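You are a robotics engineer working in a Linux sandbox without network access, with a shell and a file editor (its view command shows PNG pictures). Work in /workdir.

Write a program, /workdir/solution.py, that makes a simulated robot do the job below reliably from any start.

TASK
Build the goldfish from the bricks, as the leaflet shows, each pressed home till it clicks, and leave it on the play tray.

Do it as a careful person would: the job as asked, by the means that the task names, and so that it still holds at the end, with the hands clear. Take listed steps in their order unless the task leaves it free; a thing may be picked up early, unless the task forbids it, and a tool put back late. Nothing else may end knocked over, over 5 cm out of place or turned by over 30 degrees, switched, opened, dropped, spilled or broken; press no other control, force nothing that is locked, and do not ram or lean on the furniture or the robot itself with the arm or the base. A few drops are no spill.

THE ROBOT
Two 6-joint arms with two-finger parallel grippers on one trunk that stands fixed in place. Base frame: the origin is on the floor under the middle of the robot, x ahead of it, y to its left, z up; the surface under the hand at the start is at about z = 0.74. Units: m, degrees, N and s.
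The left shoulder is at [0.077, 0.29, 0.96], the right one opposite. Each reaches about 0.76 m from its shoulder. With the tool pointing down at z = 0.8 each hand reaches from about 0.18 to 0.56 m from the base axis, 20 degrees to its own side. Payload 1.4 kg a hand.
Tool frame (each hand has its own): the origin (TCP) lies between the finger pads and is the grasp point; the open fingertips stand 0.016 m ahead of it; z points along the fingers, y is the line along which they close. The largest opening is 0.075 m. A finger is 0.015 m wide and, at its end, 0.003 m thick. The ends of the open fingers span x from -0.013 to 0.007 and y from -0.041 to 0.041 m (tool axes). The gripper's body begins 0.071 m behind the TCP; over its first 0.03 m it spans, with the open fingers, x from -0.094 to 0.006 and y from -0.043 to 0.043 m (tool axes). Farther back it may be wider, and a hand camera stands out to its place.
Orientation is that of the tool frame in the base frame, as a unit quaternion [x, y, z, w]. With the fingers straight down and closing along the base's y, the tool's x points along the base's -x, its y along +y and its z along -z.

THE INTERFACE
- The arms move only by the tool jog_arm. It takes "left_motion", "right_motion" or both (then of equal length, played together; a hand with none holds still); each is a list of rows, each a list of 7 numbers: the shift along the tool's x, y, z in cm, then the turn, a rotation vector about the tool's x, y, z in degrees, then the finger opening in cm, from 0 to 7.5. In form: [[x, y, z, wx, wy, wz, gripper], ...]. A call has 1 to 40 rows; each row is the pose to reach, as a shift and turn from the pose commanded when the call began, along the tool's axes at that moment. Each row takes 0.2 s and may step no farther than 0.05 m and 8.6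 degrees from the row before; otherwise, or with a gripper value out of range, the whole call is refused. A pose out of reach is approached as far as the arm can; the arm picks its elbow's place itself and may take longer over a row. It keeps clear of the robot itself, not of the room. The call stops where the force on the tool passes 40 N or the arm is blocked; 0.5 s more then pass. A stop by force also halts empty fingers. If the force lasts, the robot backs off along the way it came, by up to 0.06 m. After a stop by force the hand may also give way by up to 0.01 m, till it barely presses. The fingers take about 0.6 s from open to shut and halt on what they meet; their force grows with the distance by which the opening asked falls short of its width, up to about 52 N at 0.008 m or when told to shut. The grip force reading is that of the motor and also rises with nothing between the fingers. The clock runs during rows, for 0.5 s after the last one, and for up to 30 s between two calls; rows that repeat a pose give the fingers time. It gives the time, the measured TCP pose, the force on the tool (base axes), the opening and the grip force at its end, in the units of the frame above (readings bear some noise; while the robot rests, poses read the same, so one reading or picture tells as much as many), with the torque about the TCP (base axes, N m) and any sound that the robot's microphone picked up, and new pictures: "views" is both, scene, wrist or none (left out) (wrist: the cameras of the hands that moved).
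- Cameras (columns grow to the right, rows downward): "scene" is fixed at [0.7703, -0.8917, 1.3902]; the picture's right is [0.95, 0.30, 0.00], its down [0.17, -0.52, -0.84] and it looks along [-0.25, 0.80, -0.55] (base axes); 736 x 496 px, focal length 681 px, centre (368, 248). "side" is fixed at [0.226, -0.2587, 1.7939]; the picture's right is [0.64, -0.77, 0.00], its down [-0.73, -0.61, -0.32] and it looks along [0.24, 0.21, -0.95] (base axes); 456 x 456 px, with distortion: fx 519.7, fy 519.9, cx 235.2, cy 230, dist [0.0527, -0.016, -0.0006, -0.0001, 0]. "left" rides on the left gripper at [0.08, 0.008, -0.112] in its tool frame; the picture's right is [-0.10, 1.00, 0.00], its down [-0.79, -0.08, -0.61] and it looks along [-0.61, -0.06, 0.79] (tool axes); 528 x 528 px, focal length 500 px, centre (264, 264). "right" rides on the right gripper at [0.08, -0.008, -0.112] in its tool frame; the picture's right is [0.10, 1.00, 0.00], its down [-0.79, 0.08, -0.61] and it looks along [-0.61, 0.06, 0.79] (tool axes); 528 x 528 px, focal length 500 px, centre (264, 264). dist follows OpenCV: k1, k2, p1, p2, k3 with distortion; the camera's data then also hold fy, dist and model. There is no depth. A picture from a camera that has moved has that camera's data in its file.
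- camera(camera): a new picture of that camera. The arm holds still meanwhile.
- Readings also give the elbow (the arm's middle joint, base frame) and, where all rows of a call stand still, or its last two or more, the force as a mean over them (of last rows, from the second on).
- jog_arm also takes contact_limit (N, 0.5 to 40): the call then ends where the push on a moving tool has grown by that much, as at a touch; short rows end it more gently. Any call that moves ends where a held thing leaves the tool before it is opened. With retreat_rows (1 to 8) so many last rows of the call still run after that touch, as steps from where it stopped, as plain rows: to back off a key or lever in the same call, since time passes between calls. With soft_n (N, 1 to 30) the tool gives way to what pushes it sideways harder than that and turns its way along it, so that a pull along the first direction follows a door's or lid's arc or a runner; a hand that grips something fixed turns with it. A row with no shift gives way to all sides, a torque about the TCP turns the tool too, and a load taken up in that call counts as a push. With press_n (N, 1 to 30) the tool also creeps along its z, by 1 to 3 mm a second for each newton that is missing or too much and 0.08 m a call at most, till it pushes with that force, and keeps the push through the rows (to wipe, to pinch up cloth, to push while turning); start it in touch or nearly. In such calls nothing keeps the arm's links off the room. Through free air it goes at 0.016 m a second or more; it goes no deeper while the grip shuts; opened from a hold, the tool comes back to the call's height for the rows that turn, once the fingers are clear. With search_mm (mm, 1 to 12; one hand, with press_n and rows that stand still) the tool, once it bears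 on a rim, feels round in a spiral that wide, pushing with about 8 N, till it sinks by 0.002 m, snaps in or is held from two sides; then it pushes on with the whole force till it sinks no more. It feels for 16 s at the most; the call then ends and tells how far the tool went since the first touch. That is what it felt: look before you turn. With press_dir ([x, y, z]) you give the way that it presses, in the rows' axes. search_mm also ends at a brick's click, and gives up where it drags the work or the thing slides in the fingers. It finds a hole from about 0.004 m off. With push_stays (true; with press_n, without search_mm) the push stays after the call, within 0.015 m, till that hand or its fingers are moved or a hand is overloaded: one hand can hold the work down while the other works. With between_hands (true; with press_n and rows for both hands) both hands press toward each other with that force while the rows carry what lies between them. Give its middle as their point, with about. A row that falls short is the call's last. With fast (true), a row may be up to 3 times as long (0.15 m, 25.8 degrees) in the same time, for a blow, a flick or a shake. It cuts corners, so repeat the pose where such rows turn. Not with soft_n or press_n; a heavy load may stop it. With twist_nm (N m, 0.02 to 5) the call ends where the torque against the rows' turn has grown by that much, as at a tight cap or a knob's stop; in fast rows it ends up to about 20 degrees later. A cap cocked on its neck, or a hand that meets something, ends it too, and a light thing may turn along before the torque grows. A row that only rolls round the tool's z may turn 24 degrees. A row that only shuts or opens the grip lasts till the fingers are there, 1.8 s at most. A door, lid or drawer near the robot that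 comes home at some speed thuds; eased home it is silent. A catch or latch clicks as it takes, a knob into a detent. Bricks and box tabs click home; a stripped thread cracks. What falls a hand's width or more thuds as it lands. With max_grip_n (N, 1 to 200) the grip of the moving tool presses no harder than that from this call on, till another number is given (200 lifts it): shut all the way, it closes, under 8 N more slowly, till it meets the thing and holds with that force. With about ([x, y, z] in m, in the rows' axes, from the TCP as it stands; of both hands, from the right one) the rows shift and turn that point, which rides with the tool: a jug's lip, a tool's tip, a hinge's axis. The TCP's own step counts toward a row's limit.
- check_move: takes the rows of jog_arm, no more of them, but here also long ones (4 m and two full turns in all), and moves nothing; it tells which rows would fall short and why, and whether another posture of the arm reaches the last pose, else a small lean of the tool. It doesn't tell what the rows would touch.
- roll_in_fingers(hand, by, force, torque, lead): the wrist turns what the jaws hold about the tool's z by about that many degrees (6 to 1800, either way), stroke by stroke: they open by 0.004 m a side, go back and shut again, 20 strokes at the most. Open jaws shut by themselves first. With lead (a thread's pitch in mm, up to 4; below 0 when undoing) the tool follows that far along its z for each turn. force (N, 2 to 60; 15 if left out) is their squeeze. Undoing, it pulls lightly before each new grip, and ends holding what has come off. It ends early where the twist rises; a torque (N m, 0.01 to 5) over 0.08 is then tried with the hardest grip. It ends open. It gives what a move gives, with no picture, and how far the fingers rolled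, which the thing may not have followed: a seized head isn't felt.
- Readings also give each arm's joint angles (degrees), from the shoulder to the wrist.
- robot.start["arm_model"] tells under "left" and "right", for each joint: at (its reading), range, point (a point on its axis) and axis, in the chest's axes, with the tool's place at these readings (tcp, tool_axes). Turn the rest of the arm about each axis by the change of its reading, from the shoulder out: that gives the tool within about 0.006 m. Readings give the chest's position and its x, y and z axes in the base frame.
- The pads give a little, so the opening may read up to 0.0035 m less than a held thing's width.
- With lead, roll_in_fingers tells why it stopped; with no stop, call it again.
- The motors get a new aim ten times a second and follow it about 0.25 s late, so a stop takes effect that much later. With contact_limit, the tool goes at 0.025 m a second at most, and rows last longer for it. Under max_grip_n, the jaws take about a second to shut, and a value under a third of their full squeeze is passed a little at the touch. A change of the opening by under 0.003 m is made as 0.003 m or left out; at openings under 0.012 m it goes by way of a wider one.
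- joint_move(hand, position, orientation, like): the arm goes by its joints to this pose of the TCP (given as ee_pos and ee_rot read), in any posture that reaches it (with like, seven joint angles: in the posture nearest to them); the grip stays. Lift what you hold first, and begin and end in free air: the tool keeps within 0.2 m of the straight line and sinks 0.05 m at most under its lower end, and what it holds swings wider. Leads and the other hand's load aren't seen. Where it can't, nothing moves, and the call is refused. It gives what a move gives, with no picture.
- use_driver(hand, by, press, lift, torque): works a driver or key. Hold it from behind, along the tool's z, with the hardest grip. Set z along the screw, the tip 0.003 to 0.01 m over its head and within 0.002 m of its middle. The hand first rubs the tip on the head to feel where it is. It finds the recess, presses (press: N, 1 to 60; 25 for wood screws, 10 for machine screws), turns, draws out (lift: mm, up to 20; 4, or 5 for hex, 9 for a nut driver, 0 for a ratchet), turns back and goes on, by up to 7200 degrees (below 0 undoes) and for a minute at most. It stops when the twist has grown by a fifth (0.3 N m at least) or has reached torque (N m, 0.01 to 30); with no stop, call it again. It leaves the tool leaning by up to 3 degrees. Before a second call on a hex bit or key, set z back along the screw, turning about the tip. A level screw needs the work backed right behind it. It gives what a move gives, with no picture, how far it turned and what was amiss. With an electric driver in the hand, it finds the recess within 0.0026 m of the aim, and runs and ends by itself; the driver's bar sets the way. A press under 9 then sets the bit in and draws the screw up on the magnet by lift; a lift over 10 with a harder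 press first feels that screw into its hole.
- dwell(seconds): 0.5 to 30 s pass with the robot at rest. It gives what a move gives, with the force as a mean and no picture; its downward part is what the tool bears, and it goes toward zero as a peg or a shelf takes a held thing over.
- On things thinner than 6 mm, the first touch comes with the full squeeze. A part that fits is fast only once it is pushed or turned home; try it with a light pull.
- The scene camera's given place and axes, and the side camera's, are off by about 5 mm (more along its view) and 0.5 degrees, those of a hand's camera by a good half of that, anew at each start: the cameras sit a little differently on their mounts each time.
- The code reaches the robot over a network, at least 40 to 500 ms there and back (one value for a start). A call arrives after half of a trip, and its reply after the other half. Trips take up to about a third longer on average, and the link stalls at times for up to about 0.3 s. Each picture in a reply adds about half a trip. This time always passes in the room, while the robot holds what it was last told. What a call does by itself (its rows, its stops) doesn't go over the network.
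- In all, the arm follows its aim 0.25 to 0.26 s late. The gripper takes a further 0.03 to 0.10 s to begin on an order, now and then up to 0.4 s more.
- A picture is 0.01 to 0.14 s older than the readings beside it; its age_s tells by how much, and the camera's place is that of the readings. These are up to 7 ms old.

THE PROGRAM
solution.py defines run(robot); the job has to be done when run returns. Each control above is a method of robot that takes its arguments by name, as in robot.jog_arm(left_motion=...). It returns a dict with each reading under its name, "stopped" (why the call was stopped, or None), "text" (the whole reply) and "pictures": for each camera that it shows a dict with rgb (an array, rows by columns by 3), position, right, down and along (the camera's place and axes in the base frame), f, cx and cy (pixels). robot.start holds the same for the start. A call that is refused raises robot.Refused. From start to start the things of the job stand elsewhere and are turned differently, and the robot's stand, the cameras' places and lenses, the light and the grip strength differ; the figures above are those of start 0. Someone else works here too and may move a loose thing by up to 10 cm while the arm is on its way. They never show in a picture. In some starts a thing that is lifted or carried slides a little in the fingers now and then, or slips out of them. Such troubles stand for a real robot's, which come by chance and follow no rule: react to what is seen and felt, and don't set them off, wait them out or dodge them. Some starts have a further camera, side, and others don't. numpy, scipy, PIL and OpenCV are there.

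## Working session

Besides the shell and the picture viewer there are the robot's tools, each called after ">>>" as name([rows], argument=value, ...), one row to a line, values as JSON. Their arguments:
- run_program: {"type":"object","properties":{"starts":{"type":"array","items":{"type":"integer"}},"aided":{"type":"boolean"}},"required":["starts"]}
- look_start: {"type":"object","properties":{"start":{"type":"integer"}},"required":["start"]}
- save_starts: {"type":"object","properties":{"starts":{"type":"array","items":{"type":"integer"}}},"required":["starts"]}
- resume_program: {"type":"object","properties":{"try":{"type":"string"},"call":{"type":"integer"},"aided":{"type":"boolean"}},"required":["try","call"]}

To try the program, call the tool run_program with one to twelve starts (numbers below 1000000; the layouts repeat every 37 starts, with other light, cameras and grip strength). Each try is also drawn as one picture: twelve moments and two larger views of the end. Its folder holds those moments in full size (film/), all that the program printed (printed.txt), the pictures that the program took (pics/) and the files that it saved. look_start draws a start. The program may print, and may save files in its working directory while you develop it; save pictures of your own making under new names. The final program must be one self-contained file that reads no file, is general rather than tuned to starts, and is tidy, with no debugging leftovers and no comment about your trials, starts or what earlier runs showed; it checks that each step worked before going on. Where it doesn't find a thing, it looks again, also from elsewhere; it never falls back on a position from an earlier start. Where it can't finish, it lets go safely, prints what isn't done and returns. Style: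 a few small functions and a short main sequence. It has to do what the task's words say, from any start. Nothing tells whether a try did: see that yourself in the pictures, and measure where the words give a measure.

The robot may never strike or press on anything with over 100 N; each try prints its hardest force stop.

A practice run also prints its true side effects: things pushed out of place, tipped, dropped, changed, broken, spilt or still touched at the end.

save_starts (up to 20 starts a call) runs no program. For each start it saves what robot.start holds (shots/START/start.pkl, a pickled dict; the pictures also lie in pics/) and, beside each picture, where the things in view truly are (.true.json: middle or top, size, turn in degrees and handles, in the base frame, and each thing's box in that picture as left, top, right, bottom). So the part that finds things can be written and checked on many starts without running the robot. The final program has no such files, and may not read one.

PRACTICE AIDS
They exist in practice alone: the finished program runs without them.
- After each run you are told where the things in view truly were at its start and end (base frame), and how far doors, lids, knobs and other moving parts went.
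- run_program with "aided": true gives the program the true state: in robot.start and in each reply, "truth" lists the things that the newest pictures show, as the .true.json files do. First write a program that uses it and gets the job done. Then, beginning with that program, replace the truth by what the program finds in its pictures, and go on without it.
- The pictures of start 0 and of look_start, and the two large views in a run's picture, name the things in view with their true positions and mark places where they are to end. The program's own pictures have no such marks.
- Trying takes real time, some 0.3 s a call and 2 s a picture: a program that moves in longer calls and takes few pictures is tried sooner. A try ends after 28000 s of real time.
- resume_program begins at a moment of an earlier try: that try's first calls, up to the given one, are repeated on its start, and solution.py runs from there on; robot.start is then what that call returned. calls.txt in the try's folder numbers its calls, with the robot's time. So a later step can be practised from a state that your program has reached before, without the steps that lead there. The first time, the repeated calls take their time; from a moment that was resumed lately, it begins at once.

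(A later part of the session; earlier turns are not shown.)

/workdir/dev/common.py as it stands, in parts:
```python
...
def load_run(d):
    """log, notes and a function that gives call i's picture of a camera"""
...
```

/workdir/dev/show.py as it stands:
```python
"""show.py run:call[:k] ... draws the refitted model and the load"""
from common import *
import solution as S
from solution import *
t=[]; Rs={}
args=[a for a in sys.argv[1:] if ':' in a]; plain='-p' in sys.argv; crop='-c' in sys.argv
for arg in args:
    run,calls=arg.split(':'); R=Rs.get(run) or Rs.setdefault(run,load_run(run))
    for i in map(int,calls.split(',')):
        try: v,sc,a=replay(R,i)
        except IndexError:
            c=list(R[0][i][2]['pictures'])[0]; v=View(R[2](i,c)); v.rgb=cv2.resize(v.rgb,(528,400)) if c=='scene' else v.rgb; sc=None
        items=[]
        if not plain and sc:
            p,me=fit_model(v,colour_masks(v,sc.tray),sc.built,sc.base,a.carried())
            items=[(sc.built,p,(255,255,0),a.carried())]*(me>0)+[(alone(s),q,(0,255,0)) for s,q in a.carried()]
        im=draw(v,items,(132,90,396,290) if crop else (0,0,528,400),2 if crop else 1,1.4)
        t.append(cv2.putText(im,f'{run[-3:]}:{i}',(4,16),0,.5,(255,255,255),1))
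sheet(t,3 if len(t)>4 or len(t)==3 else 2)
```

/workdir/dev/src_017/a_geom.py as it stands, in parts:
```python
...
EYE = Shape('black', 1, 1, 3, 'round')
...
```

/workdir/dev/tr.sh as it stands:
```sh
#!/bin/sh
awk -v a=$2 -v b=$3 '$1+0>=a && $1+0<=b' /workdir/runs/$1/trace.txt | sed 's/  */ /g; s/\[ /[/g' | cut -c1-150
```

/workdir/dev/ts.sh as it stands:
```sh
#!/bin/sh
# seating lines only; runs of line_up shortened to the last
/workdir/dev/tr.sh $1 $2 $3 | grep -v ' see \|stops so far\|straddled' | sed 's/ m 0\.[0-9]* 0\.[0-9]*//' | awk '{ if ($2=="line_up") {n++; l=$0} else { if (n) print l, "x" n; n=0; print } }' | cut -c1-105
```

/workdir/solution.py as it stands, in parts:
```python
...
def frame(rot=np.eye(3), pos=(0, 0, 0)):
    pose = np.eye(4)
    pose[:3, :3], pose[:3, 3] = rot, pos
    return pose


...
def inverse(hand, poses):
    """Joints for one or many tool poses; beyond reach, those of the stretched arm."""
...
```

```bash
cd /workdir/dev && cat > lg.py <<'EOF'
"""lg.py run from to : per call readings"""
from common import *
import solution as S
log,notes,pic=load_run(sys.argv[1])
for i in range(int(sys.argv[2]),int(sys.argv[3])+1):
    n,kw,r,*_=log[i]; h='left' if 'left_motion' in kw or kw.get('hand')=='left' else 'right'
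    if h+'_ee_pos' not in r: print(i,n); continue
    rows=kw.get(h+'_motion',[[0]*7]); T=S.frame(S.Rotation.from_quat(r[h+'_ee_rot']).as_matrix(),r[h+'_ee_pos'])
    print(i,h[0],len(rows),'row',np.round(rows[-1][:3],2),'op %.1f'%(rows[-1][6]*10),'pos',(T[:3,3]*1e3).round(1),'w %.1f'%(r[h+'_grip_width']*1e3),'gf',r[h+'_grip_force'],'F',r[h+'_ft_force'],*(['q',S.inverse(h,T).round(1)] if '-q' in sys.argv else []),*[l for l in r['text'].split('\n') if l.startswith('heard')],'P'*len(r['pictures']))
EOF
python lg.py 017_start415 251 270; python lg.py 017_start420 311 318; grep -h -B3 -A1 felt ../runs/017_start{29,408,413,431}/trace.txt | grep "felt\|stradd\|held\|TROU" | sed 's/  */ /g'
```

```text
251 l 7 row [1.44 0.37 4.39] op 27.4 pos [345.2 296.8 775.8] w 27.4 gf 0.1 F [-0.6, 0.9, 1.2] P
252 l 9 row [-0.1  -0.25  0.41] op 27.4 pos [347.8 297.1 771.4] w 27.4 gf 0.0 F [-0.2, -0.5, 1.0] P
253 l 4 row [-0.18 -0.13 -0.33] op 12.5 pos [347.8 297.1 771.5] w 14.6 gf 20.8 F [-0.8, 0.3, 0.4] 
254 l 4 row [-0.    0.   -0.01] op 20.0 pos [347.8 297.2 771.5] w 19.6 gf 0.1 F [0.5, -0.4, 0.4] 
255 l 3 row [-0.05  0.01 -0.57] op 20.0 pos [346.1 297.  772.3] w 19.6 gf 0.2 F [0.2, -0.2, -0.8] 
256 l 4 row [0.14 0.13 0.49] op 12.5 pos [346.3 297.1 772.3] w 14.6 gf 26.1 F [-0.3, 0.6, 0.2] 
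257 l 4 row [-0.02 -0.01  0.  ] op 20.0 pos [346.3 297.1 772.3] w 19.6 gf 0.1 F [-0.4, -0.1, 0.3] 
258 l 3 row [-0.04  0.01 -0.57] op 20.0 pos [346.  297.3 773.8] w 19.6 gf 0.1 F [1.2, -1.0, -0.7] 
259 l 4 row [0.03 0.03 0.42] op 12.5 pos [346.3 297.2 773.7] w 14.6 gf 20.0 F [-0.2, 0.2, 0.4] 
260 l 4 row [-0.01 -0.03  0.01] op 20.0 pos [346.2 297.  773.7] w 19.6 gf 0.2 F [0.4, 0.5, 0.4] 
261 l 3 row [-0.01  0.01 -0.57] op 20.0 pos [344.5 297.2 774.6] w 19.6 gf 0.1 F [1.5, 0.2, -1.0] 
262 l 4 row [0.11 0.15 0.48] op 12.5 pos [344.6 297.  774.4] w 14.6 gf 25.6 F [0.1, 1.4, 1.1] 
263 l 4 row [ 0.01 -0.02  0.02] op 20.0 pos [344.6 296.8 774.4] w 19.6 gf 0.0 F [0.9, 0.4, 0.5] 
264 l 3 row [-0.02  0.   -0.57] op 20.0 pos [343.9 297.  775.6] w 19.6 gf 0.1 F [1.4, 0.1, -1.6] 
265 l 4 row [0.05 0.06 0.45] op 12.5 pos [343.8 296.7 775.5] w 14.6 gf 20.5 F [-0.1, -1.1, -1.4] 
266 l 4 row [ 0.03 -0.01  0.01] op 20.0 pos [343.8 296.8 775.5] w 19.6 gf 0.1 F [0.3, 0.0, -0.5] 
267 l 3 row [-0.04  0.02 -0.57] op 20.0 pos [341.9 296.3 776.1] w 19.6 gf 0.0 F [0.3, -0.5, -1.1] 
268 l 6 row [0.4  0.43 1.52] op 20.0 pos [340.5 296.7 769.2] w 19.6 gf 0.1 F [0.1, 0.2, 0.7] P
269 l 4 row [-0.15 -0.19 -0.32] op 0.0 pos [340.3 296.7 768.8] w 14.6 gf 54.6 F [0.0, 0.4, -0.1] 
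270 l 4 row [0.01 0.01 0.04] op 28.6 pos [340.3 296.6 768.8] w 28.6 gf 0.0 F [0.2, -0.6, -0.1] 
311 l 8 row [ 0.72 -0.27  5.32] op 27.4 pos [432.1 149.6 775.2] w 27.7 gf 0.0 F [-0.6, -0.4, 0.8] P
312 l 4 row [-0.31 -0.12 -0.76] op 12.5 pos [431.3 149.5 773.7] w 14.8 gf 17.0 F [-0.5, -0.2, 0.2] 
313 l 4 row [ 0.07 -0.04  0.15] op 20.0 pos [431.2 149.1 773.6] w 19.9 gf 0.1 F [0.5, -0.2, 0.3] 
314 l 3 row [-0.06 -0.04 -0.7 ] op 20.0 pos [429.5 150.  774.2] w 19.9 gf 0.1 F [0.0, -0.4, -1.3] 
315 l 4 row [0.24 0.01 0.64] op 12.5 pos [429.7 149.8 773.7] w 14.4 gf 20.6 F [2.0, -0.9, 0.7] 
316 l 4 row [-0.02 -0.01  0.05] op 20.0 pos [429.6 149.7 773.6] w 19.5 gf 0.0 F [1.1, -0.8, -1.0] 
317 l 3 row [-0.04 -0.02 -0.7 ] op 20.0 pos [427.7 150.2 774.5] w 19.5 gf 0.0 F [-0.6, 0.3, -2.2] 
318 l 4 row [ 0.24 -0.03  0.61] op 12.5 pos [428.2 150.  773.9] w 14.4 gf 20.4 F [1.0, -0.2, 0.1] 
305 straddled [ 1.37 1.81 1.16 -0.19 -1.45 -3.33]
313 felt 0.0127
340 straddled [ 1.25 0.44 2.09 -0.06 -1.02 4.23]
354 felt 0.0127
399 straddled [ 0.28 0.83 3.25 0.56 -0.02 2.17]
415 felt 0.0198
416 TROUBLE in take the black 1x1 round brick wasn't gripped squarely
424 straddled [-2.03 0.04 3.28 1.16 -0.51 -0.15]
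440 felt 0.0244
441 TROUBLE in take the black 1x1 round brick wasn't gripped squarely
448 straddled [ 1.87 -1.52 1.25 -0.19 -0.66 0.6 ]
456 felt 0.0125
460 straddled [-1.23 0.79 1.25 -0.05 -1.6 3.95]
476 felt 0.0198
477 TROUBLE in take the black 1x1 round brick wasn't gripped squarely
484 straddled [ 1.48 1.56 1.15 -0.24 -1.86 6.15]
492 felt 0.0125
318 straddled [-0.84 0.48 2.68 -0.43 -0.04 -3.56]
334 felt 0.0198
335 TROUBLE in take the black 1x1 round brick wasn't gripped squarely
359 straddled [-1.15 -0.43 1.32 0.15 0.89 4.34]
364 felt 0.0127
```

```bash
cd /workdir/dev && ./tr.sh 017_start29 327 336; python lg.py 017_start29 329 334;  ./tr.sh 017_start431 338 353; python lg.py 017_start431 348 352; ./tr.sh 017_start409 92 103; python lg.py 017_start409 97 102
```

```text
327 DONE 14 unclicked 0 merit 0.67 clock 792.6 real 1470
327 STEP 15 black 1x1 round brick
327 take black 1x1 round brick left yaw -180 tilt 2 tip [0. 0. 19.61] at [431.2 203.2 744. 90. 0. ]
328 see black 1x1 round brick [-4.05 0.71 -3.34 0.07 -0.19 -4.28] 0.7
329 see black 1x1 round brick [-1.6 0.59 0.17 -0. -0.2 -3.15] 0.65
329 straddled [0.77 1.77 0.97 -0.24 -0.45 -3.07]
333 TROUBLE in play the left arm was stopped: stopped in row 3 (left hand): the force on the tool passed its limit at 40 N (the readings are from afte
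333 RECOVER
329 l 7 row [-0.16 -0.45  5.13] op 27.4 pos [432.3 196.5 776.2] w 27.3 gf 0.1 F [-1.1, 0.9, 0.9] P
330 l 4 row [-0.06  0.47 -0.71] op 12.5 pos [432.4 197.2 777. ] w 14.6 gf 13.9 F [-0.6, 1.3, -1.0] 
331 l 4 row [ 0.07  0.   -0.08] op 20.0 pos [432.7 197.3 777.2] w 19.5 gf 0.0 F [-1.5, 1.0, 0.2] 
332 l 3 row [-0.03  0.03 -0.69] op 20.0 pos [431.3 198.  778. ] w 19.5 gf 0.0 F [-0.1, 0.5, -1.4] 
333 l 4 row [ 0.09 -0.15  0.59] op 12.5 pos [431.8 198.2 778.4] w 11.7 gf 0.1 F [-0.9, 0.1, 0.2] 
334 l 4 row [0. 0. 0.] op 25.7 pos [431.7 197.8 778.5] w 25.7 gf 0.0 F [-0.3, 0.7, 0.0] 
338 find_model [476. -124.5 744.5 -78.1 0.8] 0.58
338 level right [0.41 -2.57 -1.39] [-0.44 -0.2 0.22] [475.3 -122.5 744. -78.1 0. ]
339 noted right 3 of 3 []
339 plate [475.3 -122.5 744. -78.1 0. ]
339 STEP 15 black 1x1 round brick
339 take black 1x1 round brick right yaw 0 tilt 2 tip [0. 0. 19.61] at [381.8 84.2 744. 149.8 0. ]
340 see black 1x1 round brick [-2.49 2.39 -0.54 -0.2 -0.92 3.57] 0.65
341 see black 1x1 round brick [-3. 0.37 0.21 -0.19 0.04 -2.41] 0.62
341 straddled [-0.79 0.18 1.02 -0.51 1.37 -2.39]
351 TROUBLE in play the right arm was stopped: stopped in row 1 (right hand): the force on the tool passed its limit at 40 N (the readings are from af
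351 RECOVER
348 r 4 row [-0.09  0.43  0.9 ] op 12.5 pos [382.9  75.5 778.7] w 14.7 gf 15.2 F [0.0, 0.0, -0.1] 
349 r 4 row [ 0.03 -0.01  0.07] op 20.0 pos [382.9  75.6 778.7] w 19.8 gf 0.0 F [0.4, 1.5, 0.5] 
350 r 3 row [ 0.01 -0.21 -1.02] op 20.0 pos [381.4  75.5 780.4] w 19.8 gf 0.1 F [2.6, 1.9, -2.2] 
351 r 4 row [-0.15  0.29  0.86] op 12.5 pos [382.2  74.5 780.8] w 12.7 gf 0.0 F [0.0, 0.3, 1.1] 
352 r 4 row [0. 0. 0.] op 26.7 pos [382.1  74.6 780.9] w 26.7 gf 0.1 F [-0.2, 0.8, 0.0] 
92 come_ne [-4.31 -1.15 4.63 4.51 -0.04 0.86] d 0.43 m 0.55 0.65 F 0.7
92 attempt aim 0.0 away [-0.28 -0.96 -0. ] side -1 q [33. 72. 33. 76. 9. -75.]
93 line_up [-2.92 -0.51 9.32 9.17 -0.03 0.51] d 0.43 m 0.55 0.66 F 1.2
94 line_up [-3.38 0.4 8.73 8.48 -0.01 0.81] d 0.43 m 0.55 0.66 F 0.7
95 line_up [-2.79 -0.35 10.9 10.72 0. 0.55] d 0.43 m 0.55 0.65 F 0.7
96 line_up [0.02 -0.29 13.74 13.52 0.05 0.7 ] d 0.43 m 0.54 0.66 F 0.6
97 line_up [-2.25 -0.3 11.17 11. 0.03 0.56] d 0.43 m 0.54 0.66 F -0.7
98 draw_in [-1.14 -0.31 4.38 4.23 0.02 0.49] d 0.43 m 0.53 0.66 F 5.0
99 draw_in [-0.02 0.22 3.1 2.96 0.06 0.49] d 0.75 m 0.53 0.66 F 1.7
100 heard: click
100 find_model [487.2 -13.6 739.6 -73.4 0.5] 0.55
100 TROUBLE in look the base plate has moved
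101 TROUBLE in play the right arm was stopped: stopped in row 2 (right hand): the force on the tool passed its limit at 67 N (the readings are from af
101 RECOVER
97 r 5 row [ 0.06 -0.25 -0.3 ] op 0.0 pos [497.9 -34.9 800.4] w 30.8 gf 54.0 F [-0.7, 0.2, -0.7] P
98 r 6 row [0.68 0.83 3.16] op 0.0 pos [498.2 -35.  792.3] w 30.8 gf 54.3 F [-4.2, -1.5, 5.0] P
99 r 5 row [-0.36 -0.92 -0.74] op 0.0 pos [499.1 -33.4 791.7] w 30.8 gf 54.3 F [-3.3, -1.4, 1.7] P
100 r 5 row [1.91 4.17 7.47] op 0.0 pos [495.8 -33.7 784.4] w 30.8 gf 54.0 F [0.3, 1.3, 22.8] heard: click P
101 r 6 row [-1.91 -2.23 -8.7 ] op 35.8 pos [494.5 -36.8 771.5] w 35.7 gf 0.2 F [3.0, 1.1, -0.4] 
102 r 4 row [-0.  0. -0.] op 40.7 pos [493.  -37.  771.3] w 40.7 gf 0.0 F [1.3, 1.3, 1.4] 
```

```bash
cd /workdir/dev && ./tr.sh 017_start29 84 92;  ./tr.sh 017_start425 99 106; ./tr.sh 017_start409 284 288; ./tr.sh 017_start425 285 289; python show.py 017_start29:91 017_start409:100,287 017_start425:105,288 017_start412:160
```

```text
84 load [-0.07 1.06 0.47 0.31 -0.13 -0.03] 0.61
84 held [0.33 0.04 -0.5 0.36 -0.62 0.07] 0.61 0.0307
86 level left [1.65 -0.02 0.76] [-0.53 1.87 -0.95] [458.3 16. 744. 88.3 0. ]
87 finish [1.21 4.54 25.55 25.51 0.05 0.25] d -0.23 m 0.61 0.68 F 0.1
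88 come_ne [-4.03 3.83 9.53 9.48 -0.12 0.2 ] d -0.23 m 0.62 0.68 F 0.9
88 attempt aim 0.0 away [-0.55 0.83 0. ] side -1 q [-36. 56. 63. 56. -10. 57.]
89 line_up [-3.4 -0.39 10.68 10.32 -0.37 1.15] d -0.23 m 0.62 0.67 F 0.0
90 line_up [-1.97 0.07 12.6 12.29 -0.37 1.01] d -0.23 m 0.62 0.67 F 0.1
91 find_model [457. -1.4 743.1 88.2 0.1] 0.57
91 TROUBLE in look the base plate has moved
91 RECOVER
99 line_up [1.46 -0.2 4.66 4.31 -0.12 1.13] d -0.38 m 0.57 0.7 F 1.4
100 line_up [3.18 -0.24 8.14 7.81 -0.17 1.06] d -0.38 m 0.57 0.69 F 1.2
101 load [-0.93 -0.04 0.75 -0.11 -0.75 -0.09] 0.58
101 draw_in [3.5 -0.26 4.71 4.5 -0.26 1.28] d -0.38 m 0.56 0.69 F 2.4
102 draw_in [3.42 0.04 4.72 4.35 -0.21 1.88] d 0.06 m 0.56 0.69 F 3.9
103 draw_in [3.53 0.37 4.81 4.21 -0.22 2.69] d 0.5 m 0.56 0.69 F 6.1
104 draw_in [0.41 0.52 2.23 1.61 -0.07 2.72] d 0.68 m 0.56 0.68 F 4.2
105 find_model [508.6 -24.3 737.9 -89.5 1.5] 0.6
105 TROUBLE in look the base plate has moved
284 heard: click, pop, click
284 find_model None 0.0
284 press_h [1.05 0.9 -0.75 -0.71 -0.19 0.11] d 0.12 m 0.53 0.45 F 31.1
287 find_model None 0.0
287 TROUBLE in see_model the base plate isn't where it was
287 RECOVER
285 draw_in [0.03 -0.35 2.35 2.32 0. 0.26] d -0.74 m 0.62 0.6 F 4.6
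286 draw_in [0.05 -0.32 0.92 0.88 -0.01 0.3 ] d -0.74 m 0.62 0.6 F 2.8
287 draw_in [0.07 -0.31 0.95 0.89 0.06 0.47] d -0.74 m 0.62 0.59 F 3.3
288 find_model [480.1 35.2 744.2 65.7 0.3] 0.11
288 TROUBLE in see_model the base plate isn't where it was
```

View /workdir/dev/v.png

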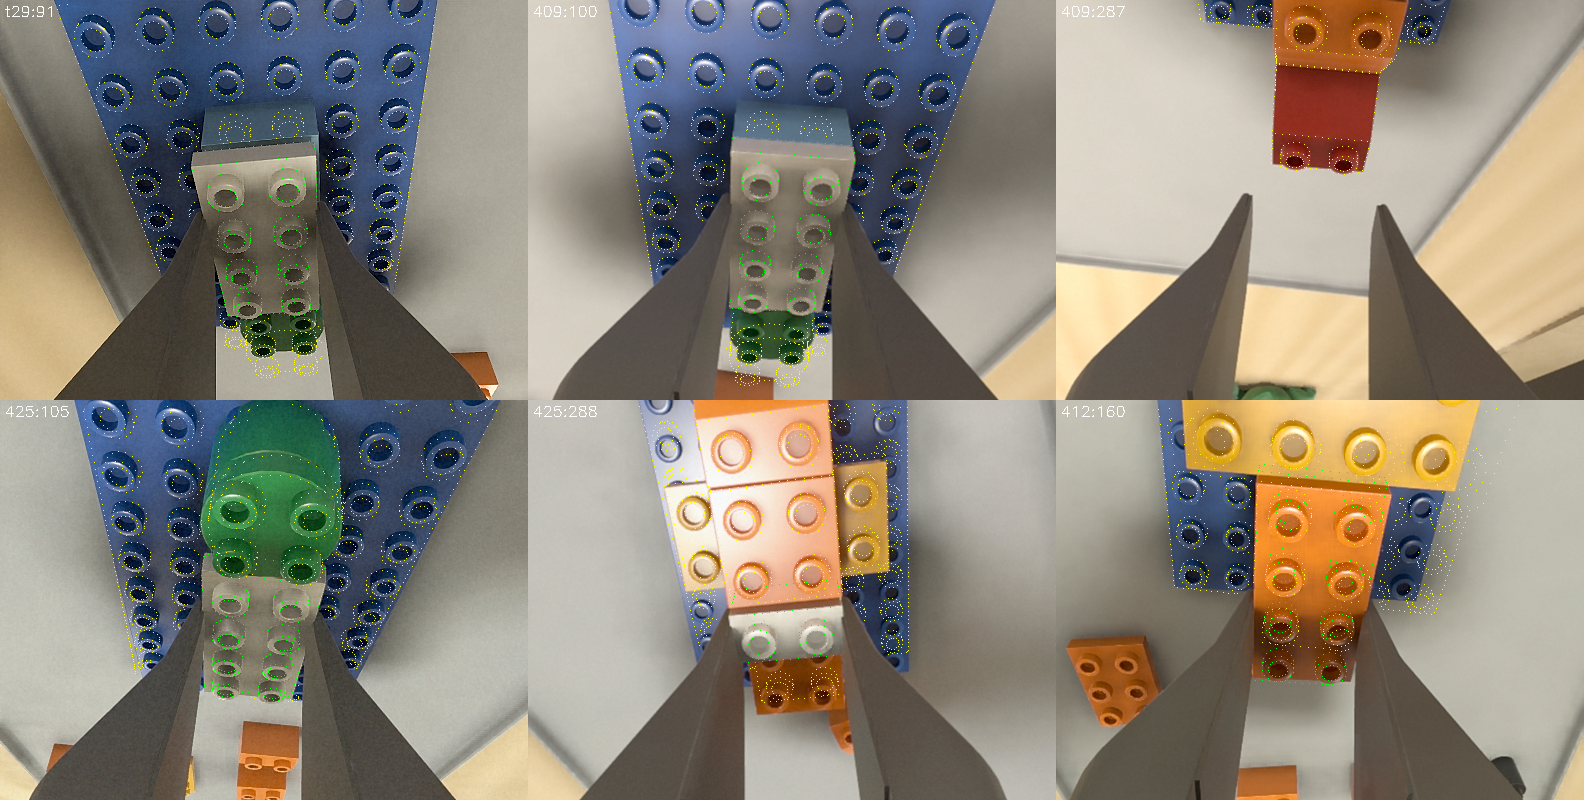

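```bash
cd /workdir/dev && ./ts.sh 017_start412 142 176; python lg.py 017_start412 157 163; ./ts.sh 017_start409 270 290; python lg.py 017_start409 282 287; python show.py -p 017_start412:157,159,160,163 017_start409:283,284
```

```text
142 DONE 7 unclicked 0 merit 0.64 clock 397.8 real 731
142 STEP 8 orange 2x4 plate
142 take orange 2x4 plate right yaw -180 tilt -12 tip [-8. 0. 2.45] at [487.4 -258.4 744. 100.9 0. ]
147 load [-0.39 0.05 0.54 0.83 0.51 -0.26] 0.6
147 held [-0.27 -0. -1.2 0.52 -0.14 -0.33] 0.6 0.0307
148 level right [1.01 3.12 -2.79] [0.2 -7.26 -3.87] [523.4 46.3 744. 92.9 0. ]
148 finish [4.15 -2.68 28.22 28.02 -1.11 0.72] d -0.02 F 0.0
149 come_ne [-5.68 0.58 4.43 4.27 0.4 0.69] d -0.02 F 0.0
149 attempt aim 0.0 away [-0.37 -0.93 0. ] side -1 q [25. 61. 53. 60. 11. 109.]
152 line_up [-3.5 0.14 5.95 5.93 0.41 0.26] d -0.02 F 0.7 x3
153 draw_in [-3.32 0.05 3.83 3.78 0.37 0.15] d -0.02 F 5.7
154 draw_in [-3.16 0.06 3.98 3.86 0.45 0.48] d -0.14 F 3.3
155 draw_in [-1.37 0.1 4.02 3.85 0.46 0.62] d -0.25 F 2.9
156 draw_in [-0.92 0.09 3.93 3.75 0.44 0.67] d -0.29 F 2.3
157 draw_in [-0.1 0.05 2.97 2.78 0.09 0.7 ] d -0.29 F 6.0
158 load [0.54 -0. 1.76 0.04 -4.74 0.14] 0.63
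158 press_h [0.03 0.1 1.44 0.19 0.19 4.37] d -0.29 F 21.2
159 find_model None 0.0
159 load [0.58 -0.02 2.31 0.47 -5.16 0.07] 0.63
159 press_h [0.12 -1.93 2.31 0.34 -0.06 6.55] d -0.29 F 25.7
160 find_model None 0.0
160 TROUBLE in see_model the base plate isn't where it was
160 RECOVER
162 find_model [528.5 83.5 731. -86.1 1.2] 0.13
163 find_model [324.6 4.3 802.4 89.9 6.2] 0.19
164 find_model [572.1 -2.8 733. 98.6 3.8] 0.14
165 find_model [379.8 -288.9 692. 109.3 9. ] 0.23
166 find_model [569.9 123.5 717.2 99.4 2.8] 0.16
167 find_model [339.5 -27. 791.8 91.5 4.7] 0.21
168 find_model [564.6 125.7 710.9 97.4 2.3] 0.19
169 find_model [317.7 -55. 754.5 94.8 4. ] 0.2
170 find_model [523.6 2.5 739.4 -109.8 0.2] 0.15
171 find_model [308.6 -106.6 677.7 85.3 5.1] 0.2
171 put_down [525.9 -83.5 744. 120. 0. ]
172 load [0.97 0.22 3.8 2.04 -8.07 -0.07] 0.63
175 TROUBLE in free_hand the base plate isn't to be seen
175 RECOVER
157 r 5 row [ 0.08  0.33 -0.11] op 0.0 pos [528.2  -8.5 819.8] w 30.7 gf 56.1 F [1.5, -0.4, 6.0] P
158 r 5 row [-6.6  -7.79  8.2 ] op 0.0 pos [522.3  -9.6 808.2] w 30.7 gf 55.8 F [-2.4, -0.9, 21.2] P
159 r 5 row [-1.06 -1.14  2.1 ] op 0.0 pos [520.6  -9.3 800.8] w 30.7 gf 55.9 F [-2.7, 0.9, 25.7] P
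160 r 5 row [ 0.09 -0.59  1.76] op 0.0 pos [520.2  -6.6 798.4] w 30.9 gf 56.1 F [-3.5, 0.2, 31.9] P
161 r 9 row [  0.49   4.16 -18.4 ] op 0.0 pos [518.3  -8.3 824.2] w 30.7 gf 56.0 F [-6.9, -3.6, -0.9] 
162 r 25 row [  6.94 -13.97  -8.86] op 0.0 pos [366.4  45.6 891.3] w 30.7 gf 55.5 F [2.2, 3.2, -0.3] P
163 camera
270 line_up [2.13 0.09 8.16 7.94 -0.31 1.15] d 0.09 F 1.5 x1
271 draw_in [2.74 0.15 4.12 3.89 -0.33 1.34] d 0.09 F 2.8
272 draw_in [2.71 0.08 4.22 3.97 -0.43 1.5 ] d -0.01 F 6.1
273 draw_in [2.64 0.09 4.38 4.1 -0.43 1.91] d -0.05 F 5.8
274 draw_in [1.8 -0.05 4.54 4.23 -0.4 2.17] d -0.05 F 5.3
275 draw_in [0.9 0.17 4.38 4.06 -0.4 2.36] d 0.12 F 4.8
276 draw_in [0.87 0.17 4.42 4.08 -0.39 2.47] d 0.12 F 5.1
277 heard: click
277 find_model None 0.0
277 press_h [-0.61 1.4 -0.65 -0.85 1.17 1.1 ] d 0.12 F 17.0
278 press_h [-0.53 1.41 -0.63 -0.68 0.89 0.36] d 0.12 F 21.3
279 heard: pop
279 press_h [-0.49 1.46 -0.63 -0.66 0.81 0.22] d 0.12 F 26.9
280 press_h [-0.43 1.47 -0.54 -0.56 0.68 0.26] d 0.12 F 29.8
282 back_of [0.33 0.98 -0.31 -0.47 0.15 1.02] d 0.12 F -2.0
283 finish [0.32 1.03 -0.37 -0.51 0.22 0.86] d 0.12 F -0.2
284 heard: click, pop, click
284 find_model None 0.0
284 press_h [1.05 0.9 -0.75 -0.71 -0.19 0.11] d 0.12 F 31.1
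287 find_model None 0.0
287 TROUBLE in see_model the base plate isn't where it was
287 RECOVER
290 find_model [477.5 -41.1 743.2 -78.1 1. ] 0.55
290 level right [0.69 -0.64 -1.33] [-0.11 -5.36 -1.58] [479.4 -39.4 744. -78.1 0. ]
290 plate [479.4 -39.4 744. -78.1 0. ]
290 STEP 13 red 2x2 sloped brick
290 DONE 12 unclicked 0 merit 0.55 clock 865.4 real 1667
290 STEP 13 white 1x2 brick
290 take white 1x2 brick right yaw -270 tilt 23 tip [0. 0. 13.34] at [635.8 -307.3 744. -88.4 0. ]
282 r 4 row [-1.73 -0.85 -2.94] op 0.0 pos [466.7  24.1 836.1] w 30.8 gf 53.6 F [-1.7, -1.5, -2.0] P
283 r 4 row [1.16 0.05 2.22] op 0.0 pos [469.7  26.  828.6] w 30.8 gf 54.7 F [-3.1, -2.2, -0.2] P
284 r 6 row [9.69 8.95 8.49] op 0.0 pos [462.3  21.2 814.7] w 30.8 gf 53.0 F [-3.7, -2.2, 31.1] heard: click, pop, click P
285 r 4 row [ -7.49  -3.26 -11.77] op 0.0 pos [467.3  27.4 826.5] w 30.8 gf 53.8 F [-6.2, -3.4, 4.0] 
286 r 4 row [-0.91 -0.59 -0.92] op 35.8 pos [467.4  27.9 827.8] w 35.7 gf 0.1 F [-3.6, -3.5, -0.1] 
287 r 5 row [-1.87 -0.09 -4.01] op 35.8 pos [468.8  28.2 865.7] w 35.7 gf 0.2 F [-0.3, -0.9, -0.6] P
```

View /workdir/dev/v.png

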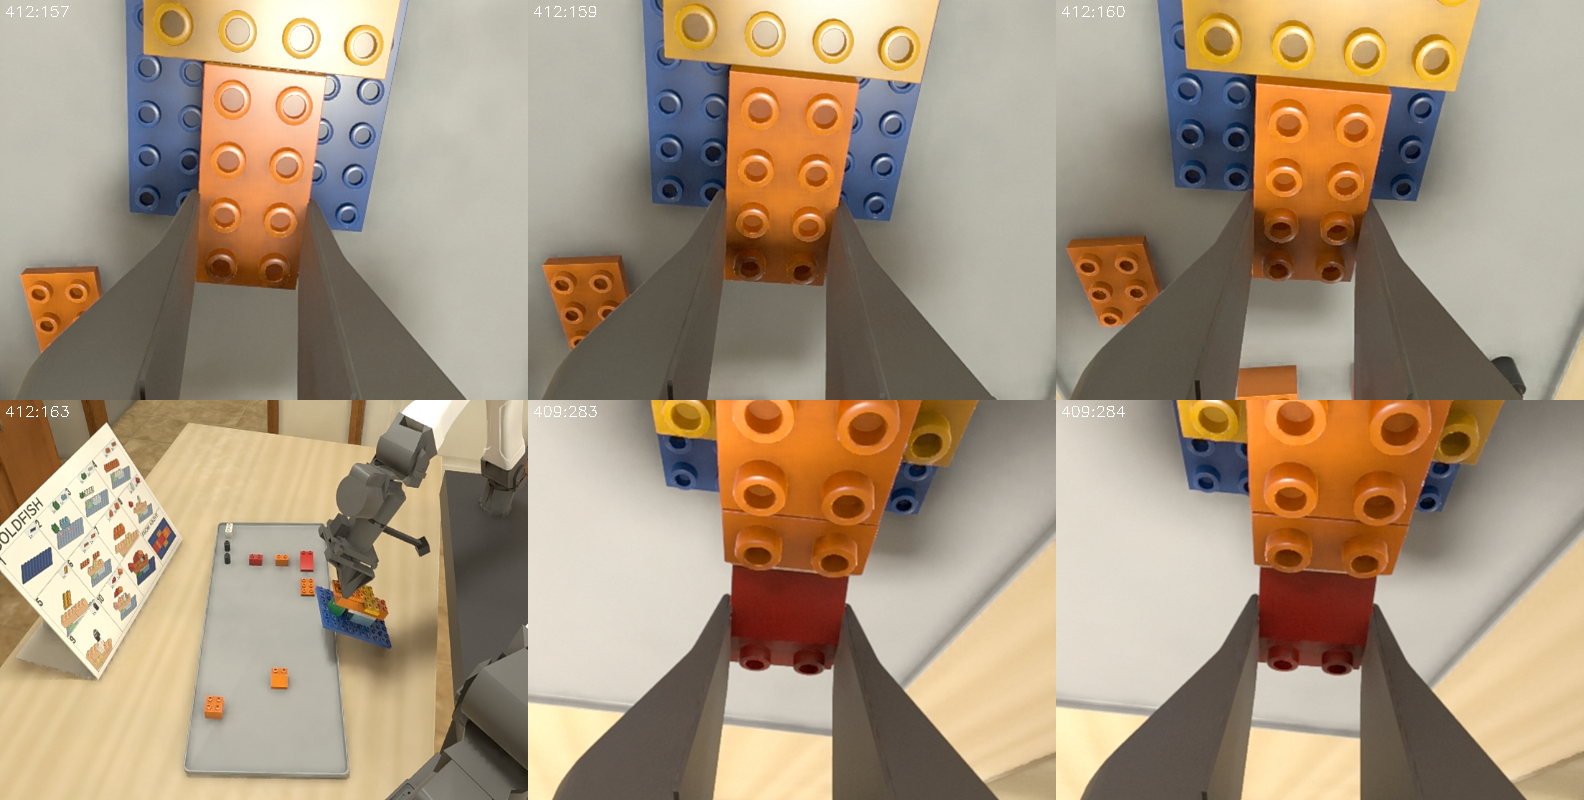

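```bash
cd /workdir/dev && for s in 29 408 413 431 420 425 409 415; do echo $s $(grep "heard\|DONE\|tamped" ../runs/017_start$s/trace.txt | awk '{ if ($2=="DONE") printf "|%s(%s) ", $3,$5; else if ($2=="tamped") printf "T "; else {s=$0; sub(/.*heard: /,"",s); gsub(/click/,"c",s); gsub(/, /,"",s); printf "%s@%s ", s,$1}}'); done; ./ts.sh 017_start408 445 570 | grep -v "level\|find_model None" | cut -c1-90 | head -90
```

```text
29 c@26 |1(0) c@54 |2(0) c@75 |3(0) c@110 |4(0) c@129 |5(0) c@143 |6(0) c@166 |7(0) c@192 |8(0) c@215 |9(0) c@232 |10(0) c@244 |11(0) c@268 |12(0) c@301 T |13(0) c@324 |14(0) c@363 |15(0) c@384 |16(0) c@399 |17(0)
408 c@51 |1(0) c@66 |2(0) pop@80 cc@81 |3(0) c@108 |4(0) c@138 |5(0) c@155 |6(0) c@173 |7(0) c@206 |8(0) c@221 |9(0) c@266 T |10(0) c@288 |11(0) c@313 |12(0) c@340 pop@342 c@348 T |13(0) c@376 |14(0) T T T |15(1) c@506 |16(1) T T T T T T |17(2)
413 c@46 |1(0) c@73 |2(0) c@85 |3(0) c@219 |4(0) c@234 |5(0) c@268 T |6(0) c@296 |7(0) c@313 |8(0) c@327 |9(0) cpop@355 c@356 T |10(0) c@378 |11(0) cpop@404 c@412 T |12(0) c@434 T |13(0) c@447 |14(0) c@527 T |15(0) c@568 |16(0) c@591 T |17(0)
431 c@25 |1(0) c@47 |2(0) c@58 |3(0) c@83 |4(0) c@102 |5(0) c@130 |6(0) c@141 |7(0) c@165 |8(0) c@191 |9(0) c@211 |10(0) c@224 |11(0) c@260 T |12(0) c@291 |13(0) c@312 |14(0) c@374 |15(0) c@421 T |16(0) c@445 |17(0)
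420 c@27 |1(0) c@55 |2(0) c@68 |3(0) c@92 |4(0) c@110 |5(0) c@130 |6(0) c@152 |7(0) c@182 |8(0) c@210 |9(0) c@226 |10(0) c@251 |11(0) c@291 |12(0) c@306 |13(0)
425 c@39 |1(0) c@62 |2(0) c@87 |3(0) c@113 T |4(0) c@128 |5(0) c@144 |6(0) c@161 |7(0) c@176 |8(0) c@192 |9(0) c@207 |10(0) c@241 |11(0) c@258 |12(0) c@296 T |13(0) cpop@324 c@332 T |14(0)
409 c@39 |1(0) c@56 |2(0) c@74 |3(0) c@100 |4(0) c@117 |5(0) c@146 |6(0) c@173 |7(0) c@192 |8(0) c@211 |9(0) c@228 |10(0) c@254 |11(0) c@277 pop@279 cpopc@284 |12(0) c@327 T |13(0) c@429 |14(0)
415 c@33 |1(0) c@48 |2(0) c@63 |3(0) c@79 |4(0) c@94 |5(0) c@110 |6(0) c@124 |7(0) c@141 |8(0) c@158 |9(0) c@182 T |10(0) c@197 |11(0) c@212 |12(0) c@228 |13(0) c@246 |14(0)
445 noted left 3 of 3 []
445 plate [506.6 138.4 744. 65.5 0. ]
445 STEP 15 black 1x1 round brick
445 take black 1x1 round brick left yaw -180 tilt 2 tip [0. 0. 19.61] at [434.4 -11.2 744.
456 felt 0.0125
458 load [-3.68 3.87 -2.85 0.19 -0.84 -0. ] 0.54
458 held [-4.15 0.13 -5.77 -0.2 -1.17 0.69] 0.54 0.0083
459 finish [0.45 -1.21 33.49 33.49 -0.22 1.14] d -1.2 F -1.1
460 come_ne [4.77 1.97 18.04 18.03 -1.57 1.22] d -1.2 F 1.0
460 attempt aim 0.0 away [1.08 0.91 0. ] side 1 q [-19. 59. 43. 81. -3. 94.]
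463 line_up [0.56 0.2 10.34 10.34 -1.7 1.02] d -1.2 F -0.4 x3
464 draw_in [-0.44 0.22 -0.44 -0.44 -1.76 0.94] d -1.2 F 1.4
465 press_h [-0.53 0.13 -0.44 -0.44 -0.35 0.77] d -1.2 F 11.2
466 press_h [0.08 0.01 -0.47 -0.47 -1.3 1.27] d -1.2 F 13.7
469 find_model [502.3 138. 744.9 66.6 0.3] 0.6
480 tamped black 1x1 round brick True unclicked 1
487 tamped black 1x1 round brick True unclicked 1
495 tamped white 1x2 brick True unclicked 1
495 DONE 15 unclicked 1 merit 0.58 clock 1246.0 real 2107
495 STEP 16 red 2x3 sloped brick
495 take red 2x3 sloped brick left yaw -180 tilt 23 tip [-8. 0. 9.34] at [435.2 -76.3 744.
500 load [-1.24 2.98 0.35 -0.58 -0.01 -0.82] 0.61
500 held [2.2 -0.18 -0.52 0.01 0.08 -0.36] 0.61 0.0307
501 finish [-3.25 -5.27 19.62 19.46 0.24 0.56] d -0.2 F 0.1
502 come_ne [-2.59 0.24 12.67 12.62 0.32 0.19] d -0.2 F -0.1
502 attempt aim 0.0 away [0. 0. 0.] side -1 q [-23. 55. 51. 78. 24. -93.]
503 line_up [-1.38 0.1 13.87 13.84 0.29 0.1 ] d -0.2 F -0.7 x1
504 draw_in [-3.09 0.31 4.48 4.42 0.27 0.19] d -0.2 F 2.6
505 draw_in [0.2 0.09 3.26 3.25 0.35 0.03] d 0.12 F 2.8
506 heard: click
506 press_h [0.25 0.38 -0.08 -0.13 0.31 0.19] d 0.12 F 21.6
509 DONE 16 unclicked 1 merit 0.57 clock 1283.8 real 2175
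509 STEP 17 orange 2x2 sloped brick
509 take orange 2x2 sloped brick right yaw -180 tilt 9 tip [0. 0. 7.94] at [482. -95.8 744
514 load [-0.4 -1.88 1.08 0.57 0.6 -0.65] 0.61
514 held [-1.12 0.28 0.69 1.01 -1.55 -0.37] 0.61 0.0307
514 put_down [425.1 -40.4 744. -83.8 0. ]
515 load [-0.01 -0.07 -0.04 -0.08 -0.32 0.31] 0.6
518 take orange 2x2 sloped brick left yaw 0 tilt 9 tip [0. 0. 7.94] at [425.9 -41.7 744. -
524 load [0.35 1.42 0.6 -0.08 0.59 0.37] 0.63
524 held [0.92 -0.29 0.4 -1.39 -0.71 -0.05] 0.63 0.0307
525 finish [-1.51 -0.98 31.83 31.7 -1.05 0.84] d 0.01 F 0.6
526 come_ne [-0.15 2.35 10.16 10.13 0.02 0.18] d 0.01 F 0.2
526 attempt aim 0.0 away [0.15 0.99 -0. ] side 1 q [-14. 59. 44. 80. 9. -83.]
529 line_up [3.81 -0.3 9.31 9.13 0.01 0.99] d 0.01 F -0.2 x3
530 draw_in [2.56 -0.46 4.74 4.57 -0.18 1.03] d 0.01 F 0.6
531 draw_in [2.05 -0.2 4.49 4.27 -0.16 1.55] d 0.38 F 4.8
532 draw_in [2.06 -0.02 4.3 4.05 -0.2 1.77] d 0.71 F 5.0
533 draw_in [1.97 0.02 4.33 4.03 -0.26 2.2 ] d 0.74 F 3.8
534 draw_in [-1.18 0.53 3.82 3.55 -0.32 1.78] d 0.77 F 5.4
535 press_h [-1.11 0.49 3.8 3.72 -0.2 0.37] d 0.77 F 18.6
537 draw_in [0.45 0.41 3.48 3.44 -0.2 0.19] d 0.77 F 6.1
538 press_h [0.1 0.47 0.76 0.7 -0.06 0.33] d 0.77 F 21.1
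539 press_h [0.12 0.63 0.5 0.43 -0.18 0.41] d 0.77 F 25.4
552 tamped orange 2x2 sloped brick True unclicked 2
560 tamped red 2x3 sloped brick True unclicked 2
560 tamped black 1x1 round brick False unclicked 2
560 tamped black 1x1 round brick False unclicked 2
560 tamped white 1x2 brick False unclicked 2
568 tamped red 2x2 sloped brick True unclicked 2
568 DONE 17 unclicked 2 merit 0.62 clock 1425.7 real 2470
```

```bash
cd /workdir/dev && python lg.py 017_start408 463 487 | cut -c1-120; python show.py -c -p 017_start408:458,464,466,469,473,477
```

```text
463 l 5 row [-0.04 -0.02 -0.01] op 0.0 pos [528.9 174.8 853.7] w 8.3 gf 56.4 F [0.3, -0.5, -0.4] P
464 l 6 row [ 0.16 -0.47  2.94] op 0.0 pos [528.2 174.9 842. ] w 8.3 gf 57.1 F [-0.1, -0.4, 1.4] P
465 l 5 row [-0.3  -0.66  2.55] op 0.0 pos [527.3 173.6 840.9] w 8.3 gf 57.1 F [-0.9, 0.7, 11.2] P
466 l 5 row [-0.2  -0.27  1.62] op 0.0 pos [526.9 173.6 840.9] w 8.3 gf 56.9 F [-4.3, 2.0, 13.7] P
467 l 2 row [ 0.24  0.69 -5.76] op 0.0 pos [528.2 174.8 843.3] w 8.3 gf 56.6 F [4.9, -1.7, 0.6] 
468 l 4 row [ 0.14  0.06 -0.26] op 22.3 pos [527.8 174.9 843.3] w 22.1 gf 0.0 F [-3.5, 1.1, -0.9] 
469 l 6 row [-0.15  0.73 -3.18] op 22.3 pos [537.5 171.8 876.7] w 22.1 gf 0.1 F [1.0, -0.2, 1.2] P
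470 l 8 row [-0.35 -1.42 -1.85] op 4.6 pos [522.9 173.2 887.7] w 4.3 gf 0.1 F [2.9, -0.8, 0.7] P
471 l 8 row [0.5  0.2  3.88] op 4.6 pos [521.9 172.3 848.1] w 4.3 gf 0.1 F [1.0, -0.7, -0.4] P
472 l 12 row [-0.01  0.61  0.16] op 4.6 pos [528.  172.2 845.5] w 4.3 gf 0.0 F [5.5, -1.6, 0.0] P
473 l 12 row [-0.12 -0.32 -0.39] op 4.6 pos [525.6 172.6 850.6] w 4.3 gf 0.1 F [8.4, -3.0, 0.5] P
474 l 6 row [ 0.43 -0.46  2.65] op 4.6 pos [524.2 172.2 839.7] w 4.3 gf 0.0 F [-3.9, 0.8, 1.0] P
475 l 5 row [ 0.28 -0.47  1.59] op 4.6 pos [526.  168.9 835.9] w 4.3 gf 0.1 F [4.1, -1.6, 6.9] P
476 l 5 row [ 0.33 -0.57  2.94] op 4.6 pos [525.6 168.8 834.6] w 4.3 gf 0.6 F [0.2, 0.8, 15.0] P
477 l 5 row [ 0.75 -0.83  2.98] op 4.6 pos [524.8 167.7 833.6] w 4.3 gf 0.5 F [-0.9, 1.6, 24.0] P
478 l 5 row [ 0.65 -0.81  2.94] op 4.6 pos [521.5 168.1 826.9] w 4.3 gf 0.8 F [-1.5, 0.7, 30.3] P
479 l 4 row [ -2.12   1.27 -10.35] op 4.6 pos [525.8 167.8 837.7] w 4.3 gf 0.1 F [5.1, -1.1, 1.5] 
480 l 6 row [-0.56 -0.03 -4.25] op 4.6 pos [527.4 169.1 873.7] w 4.3 gf 0.0 F [-4.5, 0.4, -0.7] 
481 l 30 row [ 0.9  -1.29 -2.27] op 4.6 pos [508.7 174.3 884.7] w 4.3 gf 0.1 F [0.1, -0.6, -1.4] P
482 l 7 row [ 0.86 -0.57  5.1 ] op 4.6 pos [515.6 172.  847.8] w 4.3 gf 0.1 F [0.1, -0.9, 0.7] P
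483 l 6 row [0.69 0.16 1.59] op 4.6 pos [513.8 172.1 839.8] w 4.3 gf 0.1 F [-0.1, -0.4, 4.9] P
484 l 5 row [0.14 0.46 0.81] op 4.6 pos [513.6 171.6 839.6] w 4.3 gf 0.1 F [-4.4, 0.9, 6.2] P
485 l 5 row [0.31 0.49 1.75] op 4.6 pos [513.3 171.7 839.1] w 4.3 gf 0.2 F [-1.7, 0.6, 11.8] P
486 l 2 row [-0.62 -0.91 -4.21] op 4.6 pos [514.4 171.5 840.7] w 4.3 gf 0.0 F [3.1, -1.7, 1.7] 
487 l 5 row [-0.72  0.11 -4.34] op 4.6 pos [516.7 171.1 877. ] w 4.3 gf 0.1 F [-1.7, 0.8, -1.2] 
```

View /workdir/dev/v.png

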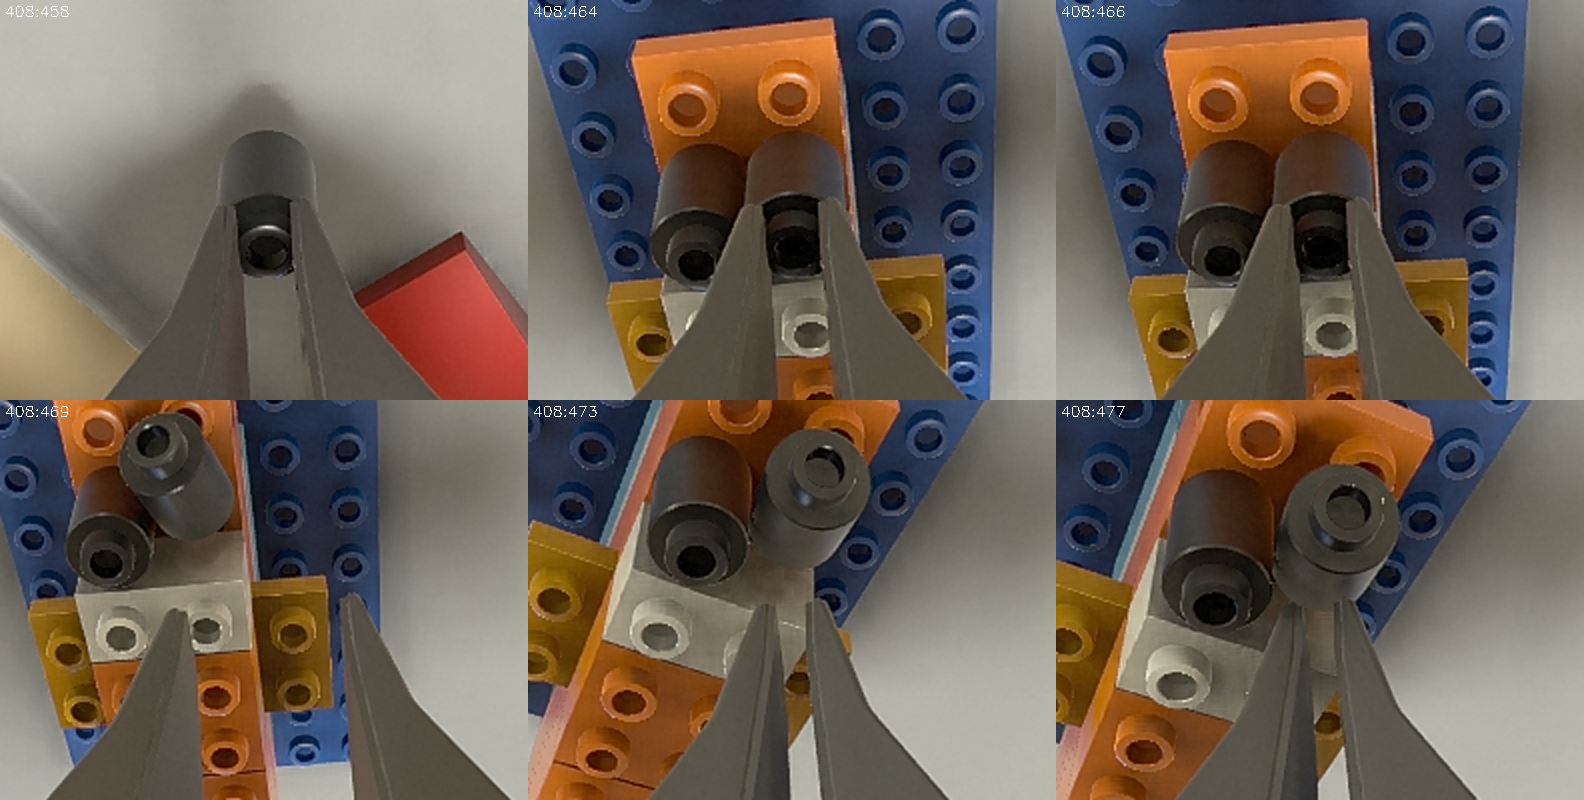

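```bash
cd /workdir/dev && cat > e32.py <<'EOF'
import glob,re,sys
for d in sorted(glob.glob(f'/workdir/runs/{sys.argv[1]}*')):
    out=[]; name=None
    for l in open(d+'/trace.txt'):
        w=l.replace('[',' ').replace(']',' ').split()
        if len(w)<2: continue
        if w[1]=='STEP': name=w[2]; last=None; held=None; d0=None
        if w[1]=='take': stud='19.' in l.split('tip')[1][:22] or '20.' in l.split('tip')[1][:22]
        if w[1]=='straddled': sz=w[4]
        if w[1]=='held': held=w[2],w[4]
        if w[1]=='finish' and d0 is None: d0=w[w.index('d')+1]
        if w[1]=='press_h': last=float(w[w.index('d')+1])+float(w[4])/0.8
        if w[1]=='DONE' and last is not None: out.append(f'{name}:{float(d0):.1f}/{last:.1f}' if name not in('14','15') else f'\n   EYE{"s"*stud} straddle z {sz} held xz {held} d0 {d0} true {last:.1f}  ')
    print(d[-3:],' '.join(out))
EOF
python e32.py 017
```

```text
t29 1:-0.4/0.2 2:-0.1/0.0 3:-0.4/0.0 4:-0.3/-0.1 5:-0.2/0.0 6:-0.8/-0.6 7:-0.1/-0.5 8:-0.0/0.1 9:-0.4/-0.2 10:-0.5/-0.4 11:-0.4/-0.7 12:-0.2/-0.6 13:0.2/-0.1 
   EYEs straddle z 1.16 held xz ('4.22', '-1.17') d0 -0.38 true -1.1   
   EYEs straddle z 2.09 held xz ('-0.26', '-0.75') d0 -0.22 true -1.1   16:-0.5/0.0 17:-0.5/-0.4
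408 1:-0.4/-0.0 2:-0.0/0.2 3:-0.3/-0.1 4:-0.1/0.0 5:-0.5/-0.4 6:-0.3/-0.2 7:-0.0/-0.4 8:-0.0/-0.6 9:-0.5/-0.2 10:-0.2/1.1 11:-0.6/-0.8 12:0.2/-0.6 13:0.1/0.6 
   EYE straddle z -2.12 held xz ('1.49', '-2.07') d0 -0.03 true 0.1   
   EYEs straddle z -2.1 held xz ('-4.15', '-5.77') d0 -1.2 true -1.8   16:-0.2/0.0 17:0.0/1.4
409 1:-0.6/-0.1 2:-0.2/0.5 3:-0.5/-0.0 5:-0.4/-0.8 6:-0.6/-0.1 7:-0.4/-0.3 8:-0.3/-1.1 9:-1.2/-1.1 10:-0.8/-0.3 11:-0.3/-0.6 13:-0.3/-0.1 
   EYE straddle z 1.27 held xz ('0.9', '0.67') d0 -0.8 true -2.0  
412 1:-0.5/-0.4 2:-0.1/0.0 3:-0.4/-0.3 4:-0.3/-0.0 5:-0.5/-0.7 6:-0.6/-0.4 7:-0.2/-0.6
413 1:-0.4/0.0 2:-0.5/0.6 3:-0.9/-0.9 4:-0.3/0.6 5:-0.5/-1.0 6:-0.7/0.2 7:-0.2/-0.7 8:0.0/-2.2 9:-0.7/0.2 10:-1.1/0.7 11:-0.9/-1.1 12:-0.2/-0.2 13:-0.2/-0.2 
   EYE straddle z 3.46 held xz ('0.49', '2.35') d0 -1.39 true -2.6   
   EYEs straddle z -3.45 held xz ('0.63', '-4.83') d0 0.02 true -4.2   16:-0.0/-0.6 17:-0.4/0.6
415 1:-0.3/0.5 2:-0.1/0.2 3:-0.5/0.1 4:-0.3/0.1 5:-0.6/-0.2 6:-1.0/-0.4 7:-0.5/-0.8 8:-0.7/-0.3 9:-0.8/-0.5 10:-0.7/-0.2 11:-0.5/-1.0 12:-0.7/0.2 13:-0.6/-0.6 
   EYE straddle z 1.4 held xz ('1.', '0.87') d0 0.04 true -0.6  
420 1:-0.4/0.1 2:-0.0/0.3 3:-0.5/-0.2 4:-0.3/0.7 5:-0.3/0.0 6:-0.7/-0.7 7:-0.3/-0.6 8:-0.8/-0.8 9:-1.1/-1.1 10:-1.0/-1.0 11:-0.3/-0.8 12:-0.2/-0.2 13:-0.2/-0.5
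425 1:-0.7/-0.3 2:-0.3/0.4 3:-0.2/0.3 5:-0.4/-0.7 6:-0.9/-0.4 7:-0.5/-1.0 8:-0.7/-0.9 9:-1.4/-0.6 10:-0.6/-0.2 11:-1.1/-1.1 12:-0.5/0.1 13:-0.7/5.4 
   EYE straddle z -3.06 held xz ('0.23', '-0.3') d0 -0.79 true -1.4  
427 
430 
431 1:-0.7/-0.6 2:-0.2/0.3 3:-0.5/-0.4 4:-0.3/0.3 5:-1.0/-0.4 6:-1.0/-0.8 7:-0.5/-0.8 8:-0.9/-0.8 9:-0.7/-0.6 10:-0.9/-0.3 11:-0.0/0.3 12:-0.1/-1.2 13:-0.6/-0.9 
   EYE straddle z -1.24 held xz ('-1.27', '1.41') d0 -0.37 true -0.3   
   EYEs straddle z 1.32 held xz ('-0.14', '-1.56') d0 0.21 true -0.9   16:-0.4/0.2 17:-0.4/0.1
443 1:-0.4/0.1
```

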